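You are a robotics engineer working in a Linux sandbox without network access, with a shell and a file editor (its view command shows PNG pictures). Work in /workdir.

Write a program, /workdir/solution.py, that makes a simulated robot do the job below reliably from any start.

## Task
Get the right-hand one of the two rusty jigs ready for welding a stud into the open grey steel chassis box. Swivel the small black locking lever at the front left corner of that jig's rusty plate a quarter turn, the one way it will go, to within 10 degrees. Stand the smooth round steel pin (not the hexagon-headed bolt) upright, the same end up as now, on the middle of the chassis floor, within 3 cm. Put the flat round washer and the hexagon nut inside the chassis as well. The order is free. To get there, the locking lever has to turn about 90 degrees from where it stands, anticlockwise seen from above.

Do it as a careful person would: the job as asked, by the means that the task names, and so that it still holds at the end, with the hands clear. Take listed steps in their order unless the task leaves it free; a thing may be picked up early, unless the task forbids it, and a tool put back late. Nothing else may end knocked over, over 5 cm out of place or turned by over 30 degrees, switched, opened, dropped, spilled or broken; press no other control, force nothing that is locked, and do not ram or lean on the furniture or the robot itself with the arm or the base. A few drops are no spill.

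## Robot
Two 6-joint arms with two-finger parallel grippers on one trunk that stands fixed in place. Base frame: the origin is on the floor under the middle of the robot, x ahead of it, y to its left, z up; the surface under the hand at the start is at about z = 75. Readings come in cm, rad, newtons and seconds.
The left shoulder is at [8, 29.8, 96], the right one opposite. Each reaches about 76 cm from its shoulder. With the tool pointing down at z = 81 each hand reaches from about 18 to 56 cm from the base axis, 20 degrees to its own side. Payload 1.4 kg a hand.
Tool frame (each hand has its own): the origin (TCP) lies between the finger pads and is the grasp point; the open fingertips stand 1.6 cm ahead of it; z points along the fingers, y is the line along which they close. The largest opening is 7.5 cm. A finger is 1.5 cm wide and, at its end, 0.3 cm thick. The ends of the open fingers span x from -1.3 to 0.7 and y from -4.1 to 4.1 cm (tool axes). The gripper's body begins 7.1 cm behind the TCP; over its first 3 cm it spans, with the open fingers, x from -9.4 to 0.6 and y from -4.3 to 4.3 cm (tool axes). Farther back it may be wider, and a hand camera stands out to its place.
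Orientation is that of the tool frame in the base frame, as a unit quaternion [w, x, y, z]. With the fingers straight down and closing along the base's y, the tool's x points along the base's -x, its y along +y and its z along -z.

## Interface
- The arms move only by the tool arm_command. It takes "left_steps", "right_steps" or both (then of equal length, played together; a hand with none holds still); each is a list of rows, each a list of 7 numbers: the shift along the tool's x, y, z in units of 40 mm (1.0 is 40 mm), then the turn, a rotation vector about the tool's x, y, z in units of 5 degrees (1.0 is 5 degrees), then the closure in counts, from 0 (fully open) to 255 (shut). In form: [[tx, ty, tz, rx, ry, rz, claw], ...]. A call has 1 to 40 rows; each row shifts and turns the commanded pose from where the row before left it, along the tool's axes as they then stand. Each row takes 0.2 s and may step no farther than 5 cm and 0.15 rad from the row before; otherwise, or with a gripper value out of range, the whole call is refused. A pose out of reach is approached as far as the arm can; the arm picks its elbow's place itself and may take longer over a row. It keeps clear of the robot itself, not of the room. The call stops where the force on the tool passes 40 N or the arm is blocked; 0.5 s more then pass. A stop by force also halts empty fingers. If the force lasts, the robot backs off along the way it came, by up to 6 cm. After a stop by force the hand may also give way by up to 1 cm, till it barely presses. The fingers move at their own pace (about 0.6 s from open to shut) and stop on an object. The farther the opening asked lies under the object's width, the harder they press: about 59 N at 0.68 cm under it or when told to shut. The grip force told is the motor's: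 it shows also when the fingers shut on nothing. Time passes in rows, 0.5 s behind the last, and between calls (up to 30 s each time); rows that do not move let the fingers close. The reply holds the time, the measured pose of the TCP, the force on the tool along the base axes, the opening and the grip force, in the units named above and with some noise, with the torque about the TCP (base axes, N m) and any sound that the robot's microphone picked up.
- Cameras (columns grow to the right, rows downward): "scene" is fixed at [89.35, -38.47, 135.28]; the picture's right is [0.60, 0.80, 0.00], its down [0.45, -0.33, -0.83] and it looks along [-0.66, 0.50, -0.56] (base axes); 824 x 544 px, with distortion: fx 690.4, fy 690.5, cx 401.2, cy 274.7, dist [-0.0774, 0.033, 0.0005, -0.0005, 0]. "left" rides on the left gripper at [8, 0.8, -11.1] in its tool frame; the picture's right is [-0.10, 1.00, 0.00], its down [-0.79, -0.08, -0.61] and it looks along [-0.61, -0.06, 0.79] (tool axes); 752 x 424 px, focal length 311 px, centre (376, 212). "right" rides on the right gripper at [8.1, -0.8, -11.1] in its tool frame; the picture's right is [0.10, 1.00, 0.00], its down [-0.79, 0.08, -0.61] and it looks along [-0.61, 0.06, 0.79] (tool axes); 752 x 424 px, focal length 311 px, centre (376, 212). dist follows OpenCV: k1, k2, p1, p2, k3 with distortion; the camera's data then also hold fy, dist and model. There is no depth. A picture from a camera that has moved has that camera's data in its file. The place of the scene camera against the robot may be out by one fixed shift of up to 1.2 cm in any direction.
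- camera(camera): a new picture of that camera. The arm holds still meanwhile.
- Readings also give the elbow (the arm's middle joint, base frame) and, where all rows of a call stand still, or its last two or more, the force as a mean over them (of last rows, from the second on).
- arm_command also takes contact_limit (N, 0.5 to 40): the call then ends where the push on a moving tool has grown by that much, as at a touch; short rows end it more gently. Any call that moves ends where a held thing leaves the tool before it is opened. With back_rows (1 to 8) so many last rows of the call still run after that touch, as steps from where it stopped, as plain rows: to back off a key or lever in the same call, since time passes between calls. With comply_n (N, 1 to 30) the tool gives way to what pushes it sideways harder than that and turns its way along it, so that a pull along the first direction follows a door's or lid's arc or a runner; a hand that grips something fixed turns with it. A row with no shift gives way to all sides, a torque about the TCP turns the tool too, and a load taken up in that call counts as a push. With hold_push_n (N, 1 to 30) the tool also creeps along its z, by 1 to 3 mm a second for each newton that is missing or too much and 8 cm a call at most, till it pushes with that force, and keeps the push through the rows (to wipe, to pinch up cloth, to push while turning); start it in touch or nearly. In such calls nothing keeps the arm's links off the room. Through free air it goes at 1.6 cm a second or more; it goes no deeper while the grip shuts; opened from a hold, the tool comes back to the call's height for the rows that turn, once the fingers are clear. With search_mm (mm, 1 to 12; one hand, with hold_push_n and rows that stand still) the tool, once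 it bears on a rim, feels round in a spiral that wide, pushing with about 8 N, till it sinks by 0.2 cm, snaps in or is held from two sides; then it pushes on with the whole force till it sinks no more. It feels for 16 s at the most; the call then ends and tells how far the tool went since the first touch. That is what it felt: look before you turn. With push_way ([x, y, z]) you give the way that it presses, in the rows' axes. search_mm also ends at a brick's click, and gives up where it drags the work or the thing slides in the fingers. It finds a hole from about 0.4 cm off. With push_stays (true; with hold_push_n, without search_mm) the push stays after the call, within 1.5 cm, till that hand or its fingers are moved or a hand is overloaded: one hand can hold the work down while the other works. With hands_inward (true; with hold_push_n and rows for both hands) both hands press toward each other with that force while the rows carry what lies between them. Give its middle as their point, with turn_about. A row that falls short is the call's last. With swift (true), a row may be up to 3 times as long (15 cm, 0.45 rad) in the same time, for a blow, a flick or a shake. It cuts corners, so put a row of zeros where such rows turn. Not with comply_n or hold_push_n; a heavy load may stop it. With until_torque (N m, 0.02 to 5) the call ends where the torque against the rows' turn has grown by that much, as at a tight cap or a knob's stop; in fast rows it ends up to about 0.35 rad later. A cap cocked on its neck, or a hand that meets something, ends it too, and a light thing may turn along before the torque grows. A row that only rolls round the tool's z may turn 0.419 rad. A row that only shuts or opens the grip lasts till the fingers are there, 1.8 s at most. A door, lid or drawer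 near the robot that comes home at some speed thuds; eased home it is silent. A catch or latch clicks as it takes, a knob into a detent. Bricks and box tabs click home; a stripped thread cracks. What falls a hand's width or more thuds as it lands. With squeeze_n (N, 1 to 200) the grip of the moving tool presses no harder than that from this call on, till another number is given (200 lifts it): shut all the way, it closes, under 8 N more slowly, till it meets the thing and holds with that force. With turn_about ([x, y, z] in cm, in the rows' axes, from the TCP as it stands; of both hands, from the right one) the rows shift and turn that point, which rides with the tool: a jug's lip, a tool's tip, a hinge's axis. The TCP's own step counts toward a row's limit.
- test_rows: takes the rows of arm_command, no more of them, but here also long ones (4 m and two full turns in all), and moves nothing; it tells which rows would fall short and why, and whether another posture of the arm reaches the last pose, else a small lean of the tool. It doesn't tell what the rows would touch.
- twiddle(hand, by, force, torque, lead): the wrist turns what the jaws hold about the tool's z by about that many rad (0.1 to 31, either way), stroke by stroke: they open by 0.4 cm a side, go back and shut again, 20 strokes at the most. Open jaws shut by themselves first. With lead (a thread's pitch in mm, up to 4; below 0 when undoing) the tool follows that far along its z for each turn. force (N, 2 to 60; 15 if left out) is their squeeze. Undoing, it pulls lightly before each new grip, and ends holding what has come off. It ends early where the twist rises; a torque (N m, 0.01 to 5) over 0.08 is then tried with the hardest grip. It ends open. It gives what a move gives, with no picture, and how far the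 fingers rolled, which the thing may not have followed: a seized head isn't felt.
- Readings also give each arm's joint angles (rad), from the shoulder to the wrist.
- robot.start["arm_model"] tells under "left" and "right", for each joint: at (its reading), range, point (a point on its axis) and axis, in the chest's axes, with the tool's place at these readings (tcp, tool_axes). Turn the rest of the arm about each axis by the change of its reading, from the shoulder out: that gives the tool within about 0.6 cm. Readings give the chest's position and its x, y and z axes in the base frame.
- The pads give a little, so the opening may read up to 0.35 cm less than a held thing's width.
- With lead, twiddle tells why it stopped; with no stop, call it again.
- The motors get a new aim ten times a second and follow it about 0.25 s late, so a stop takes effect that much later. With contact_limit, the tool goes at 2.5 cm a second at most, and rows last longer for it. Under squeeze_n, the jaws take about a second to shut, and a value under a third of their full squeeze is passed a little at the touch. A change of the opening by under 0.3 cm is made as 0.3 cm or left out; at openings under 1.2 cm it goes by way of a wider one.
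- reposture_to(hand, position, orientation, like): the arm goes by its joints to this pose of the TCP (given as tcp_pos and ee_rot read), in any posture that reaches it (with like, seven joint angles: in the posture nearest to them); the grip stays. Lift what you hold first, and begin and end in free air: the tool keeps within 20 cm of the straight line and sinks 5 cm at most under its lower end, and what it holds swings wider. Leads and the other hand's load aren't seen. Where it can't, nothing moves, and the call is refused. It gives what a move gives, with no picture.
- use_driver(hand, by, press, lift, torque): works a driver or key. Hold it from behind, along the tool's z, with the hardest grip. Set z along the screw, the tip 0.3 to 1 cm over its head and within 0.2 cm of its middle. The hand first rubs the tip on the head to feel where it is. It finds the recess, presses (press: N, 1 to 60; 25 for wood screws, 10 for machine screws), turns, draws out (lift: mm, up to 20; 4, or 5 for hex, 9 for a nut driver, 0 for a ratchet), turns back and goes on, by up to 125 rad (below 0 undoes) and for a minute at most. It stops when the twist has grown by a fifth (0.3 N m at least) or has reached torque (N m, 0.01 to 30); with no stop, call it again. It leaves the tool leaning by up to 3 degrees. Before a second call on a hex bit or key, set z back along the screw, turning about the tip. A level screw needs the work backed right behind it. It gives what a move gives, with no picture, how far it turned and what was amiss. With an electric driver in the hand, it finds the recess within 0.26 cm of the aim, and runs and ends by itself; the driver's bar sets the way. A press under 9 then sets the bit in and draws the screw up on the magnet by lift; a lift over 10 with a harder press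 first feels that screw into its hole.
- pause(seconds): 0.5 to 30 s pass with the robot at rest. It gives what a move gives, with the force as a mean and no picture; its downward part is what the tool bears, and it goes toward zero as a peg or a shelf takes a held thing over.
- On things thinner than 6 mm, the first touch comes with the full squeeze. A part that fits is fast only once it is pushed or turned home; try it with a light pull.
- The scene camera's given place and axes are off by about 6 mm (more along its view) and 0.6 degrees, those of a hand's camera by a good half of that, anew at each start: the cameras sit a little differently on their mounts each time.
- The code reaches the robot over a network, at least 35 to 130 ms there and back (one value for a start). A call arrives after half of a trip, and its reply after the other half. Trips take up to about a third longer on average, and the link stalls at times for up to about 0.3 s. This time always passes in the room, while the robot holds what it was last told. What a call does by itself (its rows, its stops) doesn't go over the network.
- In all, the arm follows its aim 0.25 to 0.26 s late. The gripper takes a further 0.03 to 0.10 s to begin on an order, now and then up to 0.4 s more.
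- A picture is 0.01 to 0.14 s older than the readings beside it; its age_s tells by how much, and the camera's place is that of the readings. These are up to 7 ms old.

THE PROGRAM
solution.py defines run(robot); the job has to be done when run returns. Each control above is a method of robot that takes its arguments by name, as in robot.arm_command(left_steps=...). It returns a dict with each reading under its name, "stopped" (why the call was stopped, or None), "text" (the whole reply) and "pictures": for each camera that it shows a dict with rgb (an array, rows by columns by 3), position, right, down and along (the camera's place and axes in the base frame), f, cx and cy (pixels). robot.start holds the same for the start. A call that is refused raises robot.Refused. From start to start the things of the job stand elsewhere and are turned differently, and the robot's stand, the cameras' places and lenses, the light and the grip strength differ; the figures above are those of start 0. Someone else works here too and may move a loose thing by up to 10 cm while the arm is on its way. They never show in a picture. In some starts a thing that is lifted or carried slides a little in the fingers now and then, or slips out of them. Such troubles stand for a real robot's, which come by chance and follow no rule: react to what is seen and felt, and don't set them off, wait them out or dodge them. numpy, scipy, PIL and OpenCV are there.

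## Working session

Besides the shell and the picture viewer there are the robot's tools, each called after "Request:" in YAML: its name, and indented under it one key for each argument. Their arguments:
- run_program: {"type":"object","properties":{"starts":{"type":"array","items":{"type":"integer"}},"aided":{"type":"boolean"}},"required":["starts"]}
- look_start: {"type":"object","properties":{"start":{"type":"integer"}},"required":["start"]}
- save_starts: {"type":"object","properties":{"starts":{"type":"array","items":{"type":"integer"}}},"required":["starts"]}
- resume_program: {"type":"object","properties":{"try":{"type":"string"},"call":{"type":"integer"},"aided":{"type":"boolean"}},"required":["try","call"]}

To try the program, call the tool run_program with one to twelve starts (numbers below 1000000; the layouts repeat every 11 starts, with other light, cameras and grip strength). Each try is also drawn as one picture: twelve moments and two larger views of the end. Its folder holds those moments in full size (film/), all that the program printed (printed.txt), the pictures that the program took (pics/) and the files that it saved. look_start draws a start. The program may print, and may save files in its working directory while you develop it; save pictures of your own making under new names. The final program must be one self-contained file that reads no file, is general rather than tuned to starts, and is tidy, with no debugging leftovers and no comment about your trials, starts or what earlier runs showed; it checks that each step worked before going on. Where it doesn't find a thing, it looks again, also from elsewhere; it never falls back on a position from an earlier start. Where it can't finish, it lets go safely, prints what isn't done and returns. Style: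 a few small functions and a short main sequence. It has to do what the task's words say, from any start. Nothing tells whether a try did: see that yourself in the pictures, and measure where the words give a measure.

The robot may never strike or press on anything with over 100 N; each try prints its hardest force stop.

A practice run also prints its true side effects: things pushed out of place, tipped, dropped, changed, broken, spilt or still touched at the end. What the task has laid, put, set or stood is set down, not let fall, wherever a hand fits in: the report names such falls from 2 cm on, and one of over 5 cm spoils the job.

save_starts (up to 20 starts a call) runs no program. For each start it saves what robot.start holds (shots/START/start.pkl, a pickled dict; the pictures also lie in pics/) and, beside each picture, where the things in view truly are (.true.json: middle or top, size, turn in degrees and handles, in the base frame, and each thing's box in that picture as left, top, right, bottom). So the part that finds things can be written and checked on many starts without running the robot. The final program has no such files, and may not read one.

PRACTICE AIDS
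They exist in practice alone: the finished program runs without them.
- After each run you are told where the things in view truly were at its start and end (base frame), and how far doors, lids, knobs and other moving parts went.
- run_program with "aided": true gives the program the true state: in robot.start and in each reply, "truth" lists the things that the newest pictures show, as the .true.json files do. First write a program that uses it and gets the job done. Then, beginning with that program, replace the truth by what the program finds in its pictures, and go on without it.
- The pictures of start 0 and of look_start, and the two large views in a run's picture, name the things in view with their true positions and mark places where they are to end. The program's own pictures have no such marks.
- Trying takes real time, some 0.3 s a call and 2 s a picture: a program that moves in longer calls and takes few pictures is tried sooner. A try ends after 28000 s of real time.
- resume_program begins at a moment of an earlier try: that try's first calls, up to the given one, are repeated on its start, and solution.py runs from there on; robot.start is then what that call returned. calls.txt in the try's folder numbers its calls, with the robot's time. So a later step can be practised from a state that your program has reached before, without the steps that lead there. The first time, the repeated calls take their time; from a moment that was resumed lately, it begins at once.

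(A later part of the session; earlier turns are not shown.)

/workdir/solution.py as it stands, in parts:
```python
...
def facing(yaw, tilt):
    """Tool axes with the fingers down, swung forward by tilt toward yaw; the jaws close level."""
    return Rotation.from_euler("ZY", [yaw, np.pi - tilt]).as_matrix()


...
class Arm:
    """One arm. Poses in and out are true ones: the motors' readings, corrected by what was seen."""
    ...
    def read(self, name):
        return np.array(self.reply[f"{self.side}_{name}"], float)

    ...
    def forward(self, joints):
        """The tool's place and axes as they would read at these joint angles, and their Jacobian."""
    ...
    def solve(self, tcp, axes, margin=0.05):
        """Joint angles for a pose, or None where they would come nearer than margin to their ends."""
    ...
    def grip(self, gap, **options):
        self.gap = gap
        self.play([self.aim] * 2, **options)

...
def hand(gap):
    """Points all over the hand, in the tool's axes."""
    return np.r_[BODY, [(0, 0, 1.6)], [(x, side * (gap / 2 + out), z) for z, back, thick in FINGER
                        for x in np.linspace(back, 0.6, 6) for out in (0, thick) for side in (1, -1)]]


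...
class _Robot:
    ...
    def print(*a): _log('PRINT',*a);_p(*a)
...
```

View /workdir/v/m.png

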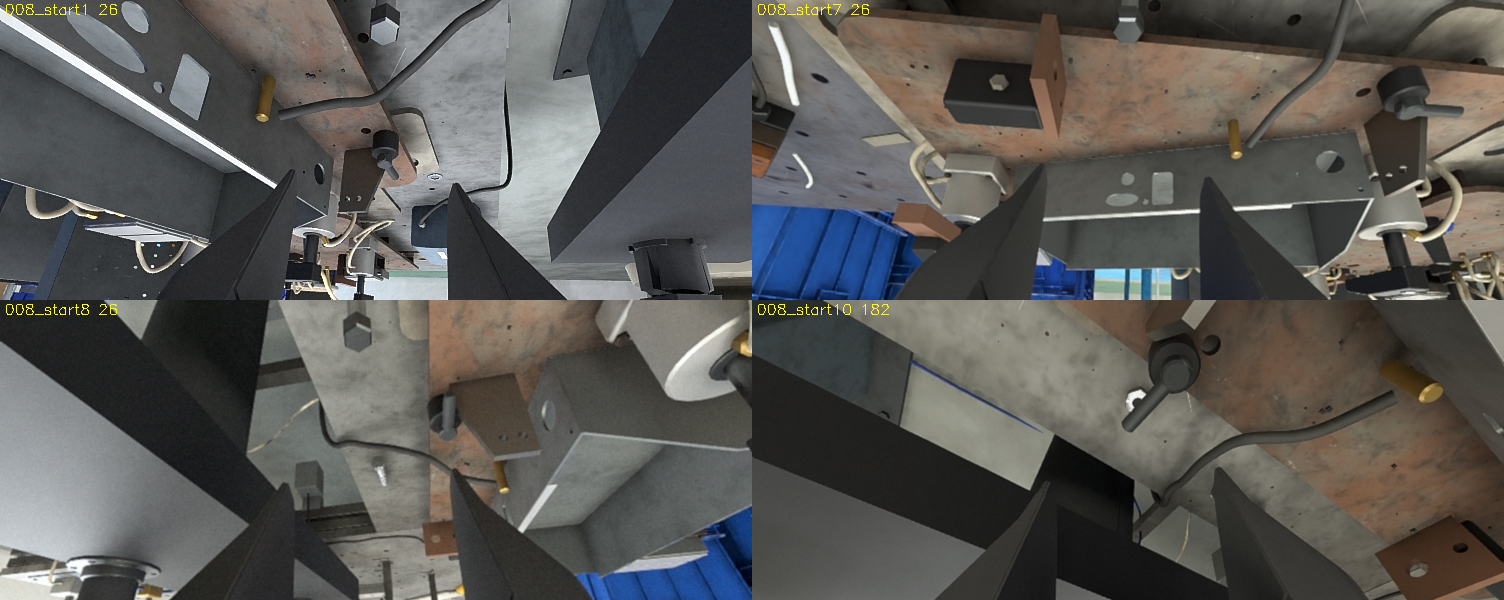

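```bash
cd /workdir && cat src/{a,b,c,d}_*.py > solution.py; cat >> solution.py <<'E'
import pickle,time
def run(robot):
    st=pickle.load(open('/workdir/shots/9/start.pkl','rb'))
    class R: pass
    r=R();r.start=st;out=[]
    for side in ('right','left'):
        a=Arm(r,side);a.robot=robot;a.reply=robot.start;a.aim=a.read('joint angles')
        def test(pts,ax):
            rows=[];tcp,axes,_=a.forward(a.aim)
            for p in pts:
                rows.append(np.r_[axes.T@(p-tcp)/4,Rotation.from_matrix(axes.T@ax).as_rotvec(degrees=True)/5,150].tolist());tcp,axes=np.array(p),ax
            return robot.test_rows(**{side+'_steps':rows})
        t=time.time()
        for x,y,yaw,tilt in ([(20,-14,33,5),(20,-14,94,5),(20,-14,94,20),(20,0,33,5),(22,0,33,5)] if side=='right' else [(24.3,12.3,-139,15),(22.7,14.5,-97,0),(22.7,14.5,-97,10),(22.7,14.5,-40,0)]):
            ax=facing(np.radians(yaw),np.radians(tilt));q=test([(x,y,z) for z in (100,86,84,82,80,78,76)],ax)
            print(side,x,y,yaw,tilt,np.round(a.solve(np.array([x,y,80.]),ax),2),list(q) if yaw==-139 else '',q['text'][:420])
        print(time.time()-t,a.model['range'].T)
E
```

```text
(no output)
```

Request:
resume_program:
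  try: "008_start9"
  call: 6

```text
start 9: the program ran to its end; ended at 14 s after 9 calls; force stops 0; side effects: none; picture: runs/009_start9/film.png
truly, at the start (base frame, cm): locking lever middle [29.8, 3.1, 82.6], turned to 0.0 degrees (shut 0.0, open 90.0); stop pin middle [20.3, -13.8, 77.9], turned 94.0 degrees; steel chassis middle [44.5, -11.5, 84.6], turned -90.0 degrees; washer middle [32.5, 25.1, 75.1], turned 140.0 degrees; nut middle [24.8, 12.0, 75.4], turned -18.0 degrees; right swing clamp arm middle [42.6, -32.4, 90.5], turned to 0.1 degrees (shut 0.0, open 90.0); right swing clamp rod middle [46.6, -32.4, 87.3], slid to 0.0 (shut 0.0, open 1.2); rear jig near clamp rod middle [47.9, 42.1, 88.3], slid to 0.0 (shut 0.0, open 2.5); rear jig near clamp arm middle [47.9, 44.4, 92.7], turned to 0.0 degrees (shut 0.0, open 90.0); left swing clamp arm middle [43.5, 10.0, 91.7], turned to 0.0 degrees (shut 0.0, open 90.0); left swing clamp rod middle [41.2, 10.0, 87.5], slid to 0.0 (shut 0.0, open 3.0); foot switch middle [28.6, 44.6, 79.3], turned -90.0 degrees; bolt middle [23.0, -19.4, 75.9], turned -90.0 degrees; air tube offcut middle [39.2, -48.8, 75.3], turned -90.0 degrees; start box lead middle [21.5, -41.0, 74.4]; steel strip middle [50.4, -46.7, 75.1], turned -72.0 degrees
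truly, at the end (base frame, cm): locking lever middle [29.8, 3.1, 82.6], turned to 0.0 degrees (shut 0.0, open 90.0); stop pin middle [20.3, -13.8, 77.9], turned 94.0 degrees; steel chassis middle [44.5, -11.5, 84.6], turned -90.0 degrees; washer middle [32.5, 25.1, 75.1], turned 140.0 degrees; nut middle [24.8, 12.0, 75.4], turned -18.0 degrees; right swing clamp arm middle [42.6, -32.4, 90.5], turned to 0.1 degrees (shut 0.0, open 90.0); bolt middle [23.0, -19.4, 75.9], turned -90.0 degrees; foot switch middle [28.6, 44.6, 79.3], turned -90.0 degrees; start box lead middle [21.5, -41.0, 74.4]; right swing clamp rod middle [46.6, -32.4, 87.3], slid to 0.0 (shut 0.0, open 1.2); left swing clamp rod middle [41.2, 10.0, 87.5], slid to 0.0 (shut 0.0, open 3.0); rear jig near clamp arm middle [47.9, 44.4, 92.7], turned to 0.0 degrees (shut 0.0, open 90.0); left swing clamp arm middle [43.5, 10.0, 91.7], turned to 0.0 degrees (shut 0.0, open 90.0); rear jig near clamp rod middle [47.9, 42.1, 88.3], slid to 0.0 (shut 0.0, open 2.5); pedal lead middle [20.6, 28.9, 66.1]; air tube offcut middle [39.2, -48.8, 75.3], turned -90.0 degrees
truly, parts that move: locking lever turns from 0 (shut) to 90 (open) degrees: 0 at the start, 0 to 0 on the way, 0 at the end; right swing clamp arm turns from 0 (shut) to 90 (open) degrees: 0.1 at the start, 0.1 to 0.1 on the way, 0.1 at the end; right swing clamp rod slides from 0 (shut) to 12 (open) mm: 0 at the start, 0 to 0 on the way, 0 at the end; rear jig near clamp rod slides from 0 (shut) to 25 (open) mm: 0 at the start, 0 to 0 on the way, 0 at the end; rear jig near clamp arm turns from 0 (shut) to 90 (open) degrees: 0 at the start, 0 to 0 on the way, 0 at the end; left swing clamp arm turns from 0 (shut) to 90 (open) degrees: 0 at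 the start, 0 to 0 on the way, 0 at the end; left swing clamp rod slides from 0 (shut) to 30 (open) mm: 0 at the start, 0 to 0 on the way, 0 at the end; red start button slides from 0 (shut) to 4 (open) mm: -0 at the start, -0 to -0 on the way, -0 at the end
0.14 0.   2.46 0.46 1.59 0.24]  right hand would fall short: row 4, 5, 6, 7 (row 4: the arm would meet the robot's body; short by 1.3 cm and 0.0 rad; no clear posture reaches the last pose from here; it does with the tool turned by [-0.14, 0.227, 0.0] rad about the base axes)
right 20 -14 94 5 [ 0.94  0.12  0.    2.48  0.48  1.51 -0.7 ]  right hand would fall short: row 2, 3, 4, 5, 6, 7 (row 2: the arm would meet the robot's body; short by 1.6 cm and 0.0 rad; no clear posture reaches the last pose from here)
right 20 -14 94 20 [ 0.8  -0.04  0.    2.65  0.3   1.31 -0.81]  right hand would fall short: row 2, 3, 4, 5, 6, 7 (row 2: the arm would meet the robot's body; short by 1.8 cm and 0.0 rad; no clear posture reaches the last pose from here)
right 20 0 33 5 [1.09 0.5  0.   1.94 0.63 1.61 0.51]  right hand would fall short: row 4, 5, 6, 7 (row 4: the arm would meet the robot's body; short by 1.4 cm and 0.0 rad; no clear posture reaches the last pose from here; it does with the tool turned by [-0.14, 0.227, 0.0] rad about the base axes)
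right 22 0 33 5 [1.04 0.53 0.   1.89 0.64 1.61 0.47]  every row is in reach
1.0430278778076172 [[-2.58309 -1.53589  0.       0.03491 -1.53589  0.03491 -2.05949]
 [ 3.01942  2.05949  0.       3.05433  1.53589  3.10669  2.05949]]
left 24.3 12.3 -139 15 [ 0.77  0.2   0.    2.37  0.6   1.31 -1.66] ['stopped', 'text', 'left hand would fall short', 'pictures'] left hand would fall short: row 6, 7 (row 6: the arm would meet the robot's body; short by 2.0 cm and 0.0 rad; no clear posture reaches the last pose from here; it does with the tool turned by [0.017, 0.262, -0.052] rad about the base axes)
left 22.7 14.5 -97 0 [ 0.89  0.22  0.    2.38  0.55  1.57 -0.81]  left hand would fall short: row 5, 6, 7 (row 5: the arm would meet the robot's body; short by 2.1 cm and 0.0 rad; no clear posture reaches the last pose from here; it does with the tool turned by [0.035, 0.262, 0.0] rad about the base axes)
left 22.7 14.5 -97 10 [ 0.8   0.11  0.    2.48  0.44  1.43 -0.89]  left hand would fall short: row 5, 6, 7 (row 5: the arm would meet the robot's body; short by 1.1 cm and 0.0 rad; no clear posture reaches the last pose from here; it does with the tool turned by [0.035, 0.262, -0.052] rad about the base axes)
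left 22.7 14.5 -40 0 [0.74 0.27 0.   2.31 0.57 1.57 0.04]  every row is in reach
0.7713758945465088 [[-2.58309 -1.53589  0.       0.03491 -1.53589  0.03491 -2.05949]
 [ 3.01942  2.05949  0.       3.05433  1.53589  3.10669  2.05949]]
```

```bash
cd /workdir && cat src/*.py > solution.py; cat >> solution.py <<'E'
import pickle,time
def run(robot):
    st=pickle.load(open('/workdir/shots/9/start.pkl','rb'))
    class R: pass
    r=R();r.start=st;out=[]
    for side in ('right','left'):
        a=Arm(r,side);a.robot=robot;a.reply=robot.start;a.aim=a.read('joint angles');sg=np.sign(a.base[1])
        a.grip(2.9)
        def test(pts,ax):
            rows=[];tcp,axes,_=a.forward(a.aim)
            for p in pts:
                rows.append(np.r_[axes.T@(p-tcp)/4,Rotation.from_matrix(axes.T@ax).as_rotvec(degrees=True)/5,156].tolist());tcp,axes=np.array(p),ax
            return robot.test_rows(**{side+'_steps':rows})
        for z in (80.7,76.6):
          for tilt in (0,15,30):
            o=[]
            for yaw in (-30,0,30,60,90,120,150):
                ax=facing(np.radians(-sg*yaw),np.radians(tilt));xs=np.arange(34,16,-.5);q=test([(34,0,100)]+[(x,0,z) for x in xs],ax)
                k=q.get(side+' hand would fall short')
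                if not k: o.append('   -   ');continue
                x=xs[max(0,int(q['text'].split('row ')[1].split()[0].strip(','))-3)];p=np.array([x,0,z])+hand(2.9)@ax.T
                d=np.hypot(np.maximum(p[:,0]-15.5,0),np.maximum(np.maximum(p[:,2]-86.7,79.7-p[:,2]),0));o.append('%d:x%.1f d%.1f(%d,%d)'%(yaw,x,d.min(),*hand(2.9)[d.argmin()][[0,2]]))
            print(side,z,tilt,*o)
    print(repr(k))
E
```

```text
(no output)
```

Request:
resume_program:
  try: "008_start9"
  call: 6

```text
start 9: the program ran to its end; ended at 26 s after 86 calls; force stops 0; side effects: none; picture: runs/010_start9/film.png
truly, at the start (base frame, cm): locking lever middle [29.8, 3.1, 82.6], turned to 0.0 degrees (shut 0.0, open 90.0); stop pin middle [20.3, -13.8, 77.9], turned 94.0 degrees; steel chassis middle [44.5, -11.5, 84.6], turned -90.0 degrees; washer middle [32.5, 25.1, 75.1], turned 140.0 degrees; nut middle [24.8, 12.0, 75.4], turned -18.0 degrees; right swing clamp arm middle [42.6, -32.4, 90.5], turned to 0.1 degrees (shut 0.0, open 90.0); right swing clamp rod middle [46.6, -32.4, 87.3], slid to 0.0 (shut 0.0, open 1.2); rear jig near clamp rod middle [47.9, 42.1, 88.3], slid to 0.0 (shut 0.0, open 2.5); rear jig near clamp arm middle [47.9, 44.4, 92.7], turned to 0.0 degrees (shut 0.0, open 90.0); left swing clamp arm middle [43.5, 10.0, 91.7], turned to 0.0 degrees (shut 0.0, open 90.0); left swing clamp rod middle [41.2, 10.0, 87.5], slid to 0.0 (shut 0.0, open 3.0); foot switch middle [28.6, 44.6, 79.3], turned -90.0 degrees; bolt middle [23.0, -19.4, 75.9], turned -90.0 degrees; air tube offcut middle [39.2, -48.8, 75.3], turned -90.0 degrees; start box lead middle [21.5, -41.0, 74.4]; steel strip middle [50.4, -46.7, 75.1], turned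 -72.0 degrees
truly, at the end (base frame, cm): locking lever middle [29.8, 3.1, 82.6], turned to 0.0 degrees (shut 0.0, open 90.0); stop pin middle [20.3, -13.8, 77.9], turned 94.0 degrees; steel chassis middle [44.5, -11.5, 84.6], turned -90.0 degrees; washer middle [32.5, 25.1, 75.1], turned 140.0 degrees; nut middle [24.8, 12.0, 75.4], turned -18.0 degrees; right swing clamp arm middle [42.6, -32.4, 90.5], turned to 0.1 degrees (shut 0.0, open 90.0); bolt middle [23.0, -19.4, 75.9], turned -90.0 degrees; foot switch middle [28.6, 44.6, 79.3], turned -90.0 degrees; start box lead middle [21.5, -41.0, 74.4]; right swing clamp rod middle [46.6, -32.4, 87.3], slid to 0.0 (shut 0.0, open 1.2); left swing clamp rod middle [41.2, 10.0, 87.5], slid to 0.0 (shut 0.0, open 3.0); left swing clamp arm middle [43.5, 10.0, 91.7], turned to 0.0 degrees (shut 0.0, open 90.0); rear jig near clamp arm middle [47.9, 44.4, 92.7], turned to 0.0 degrees (shut 0.0, open 90.0); rear jig near clamp rod middle [47.9, 42.1, 88.3], slid to 0.0 (shut 0.0, open 2.5); pedal lead middle [20.6, 28.9, 66.1]; air tube offcut middle [39.2, -48.8, 75.3], turned -90.0 degrees
truly, parts that move: locking lever turns from 0 (shut) to 90 (open) degrees: 0 at the start, 0 to 0 on the way, 0 at the end; right swing clamp arm turns from 0 (shut) to 90 (open) degrees: 0.1 at the start, 0.1 to 0.1 on the way, 0.1 at the end; right swing clamp rod slides from 0 (shut) to 12 (open) mm: 0 at the start, 0 to 0 on the way, 0 at the end; rear jig near clamp rod slides from 0 (shut) to 25 (open) mm: 0 at the start, 0 to 0 on the way, 0 at the end; rear jig near clamp arm turns from 0 (shut) to 90 (open) degrees: 0 at the start, 0 to 0 on the way, 0 at the end; left swing clamp arm turns from 0 (shut) to 90 (open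) degrees: 0 at the start, 0 to 0 on the way, 0 at the end; left swing clamp rod slides from 0 (shut) to 30 (open) mm: 0 at the start, 0 to 0 on the way, 0 at the end
right 80.7 0 -30:x34.0 d9.2(10,-10) 0:x34.0 d8.8(10,-10) 30:x34.0 d9.2(10,-10) 60:x34.0 d12.1(10,-10) 90:x34.0 d14.1(-9,-7) 120:x34.0 d9.8(-9,-7) 150:x26.0 d0.6(-9,-6)
right 80.7 15 -30:x20.0 d0.6(1,-7) 0:x18.5 d0.6(1,-7) 30:x20.5 d0.6(1,-7) 60:x21.0 d0.6(1,-7) 90:x20.5 d0.8(1,-7) 120:x21.5 d0.4(-6,-4) 150:x34.0 d10.2(-9,-7)
right 80.7 30 -30:x29.0 d0.0(10,-12) 0:x30.5 d0.0(10,-12) 30:x28.5 d0.0(10,-12) 60:x23.5 d0.0(10,-12) 90:x20.5 d0.6(1,-7) 120:x20.0 d0.7(-4,-4) 150:x34.0 d13.0(-9,-6)
right 76.6 0 -30:x34.0 d8.2(10,-10) 0:x34.0 d7.8(10,-10) 30:x34.0 d8.2(10,-10) 60:x34.0 d11.4(10,-10) 90:x34.0 d14.1(-9,-7) 120:x34.0 d9.7(-9,-7) 150:x26.5 d0.2(-9,-7)
right 76.6 15 -30:x28.5 d0.4(10,-12) 0:x29.5 d0.6(10,-12) 30:x27.5 d0.0(10,-12) 60:x23.0 d0.0(10,-12) 90:x21.0 d1.1(-9,-7) 120:x23.5 d0.3(-9,-7) 150:x34.0 d9.6(-9,-7)
right 76.6 30 -30:x30.5 d0.0(10,-14) 0:x31.5 d0.0(10,-14) 30:x29.5 d0.0(10,-14) 60:x24.0 d0.0(8,-14) 90:x20.5 d0.6(-3,-7) 120:x22.5 d1.2(-9,-7) 150:x34.0 d12.0(-9,-7)
left 80.7 0 -30:x34.0 d9.2(10,-10) 0:x34.0 d8.8(10,-10) 30:x34.0 d9.2(10,-10) 60:x34.0 d12.1(10,-10) 90:x34.0 d14.1(-9,-7) 120:x34.0 d9.8(-9,-7) 150:x26.0 d0.6(-9,-6)
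left 80.7 15 -30:x20.0 d0.6(1,-7) 0:x18.5 d0.6(1,-7) 30:x20.5 d0.6(1,-7) 60:x21.0 d0.6(1,-7) 90:x20.5 d0.8(1,-7) 120:x21.5 d0.4(-6,-4) 150:x34.0 d10.2(-9,-7)
left 80.7 30 -30:x29.0 d0.0(10,-12) 0:x30.5 d0.0(10,-12) 30:x29.0 d0.0(10,-12) 60:x23.5 d0.0(10,-12) 90:x20.5 d0.6(1,-7) 120:x20.5 d1.0(-4,-4) 150:x34.0 d13.0(-9,-6)
left 76.6 0 -30:x34.0 d8.2(10,-10) 0:x34.0 d7.8(10,-10) 30:x34.0 d8.2(10,-10) 60:x34.0 d11.4(10,-10) 90:x34.0 d14.1(-9,-7) 120:x34.0 d9.7(-9,-7) 150:x26.5 d0.2(-9,-7)
left 76.6 15 -30:x28.5 d0.4(10,-12) 0:x29.5 d0.6(10,-12) 30:x28.0 d0.0(10,-12) 60:x23.0 d0.0(10,-12) 90:x21.0 d1.1(-9,-7) 120:x23.5 d0.3(-9,-7) 150:x34.0 d9.6(-9,-7)
left 76.6 30 -30:x30.5 d0.0(10,-14) 0:x31.5 d0.0(10,-14) 30:x29.5 d0.0(10,-14) 60:x24.0 d0.0(8,-14) 90:x20.5 d0.6(-3,-7) 120:x22.5 d1.2(-9,-7) 150:x34.0 d12.0(-9,-7)
'row 1, 2, 25, 26, 27, 28, 29, 30, 31, 32, 33, 34, 35, 36, 37 (row 1: joint 4 at its end (1 is at the shoulder); short by 6.2 cm and 0.489 rad; no clear posture reaches the last pose from here)'
```

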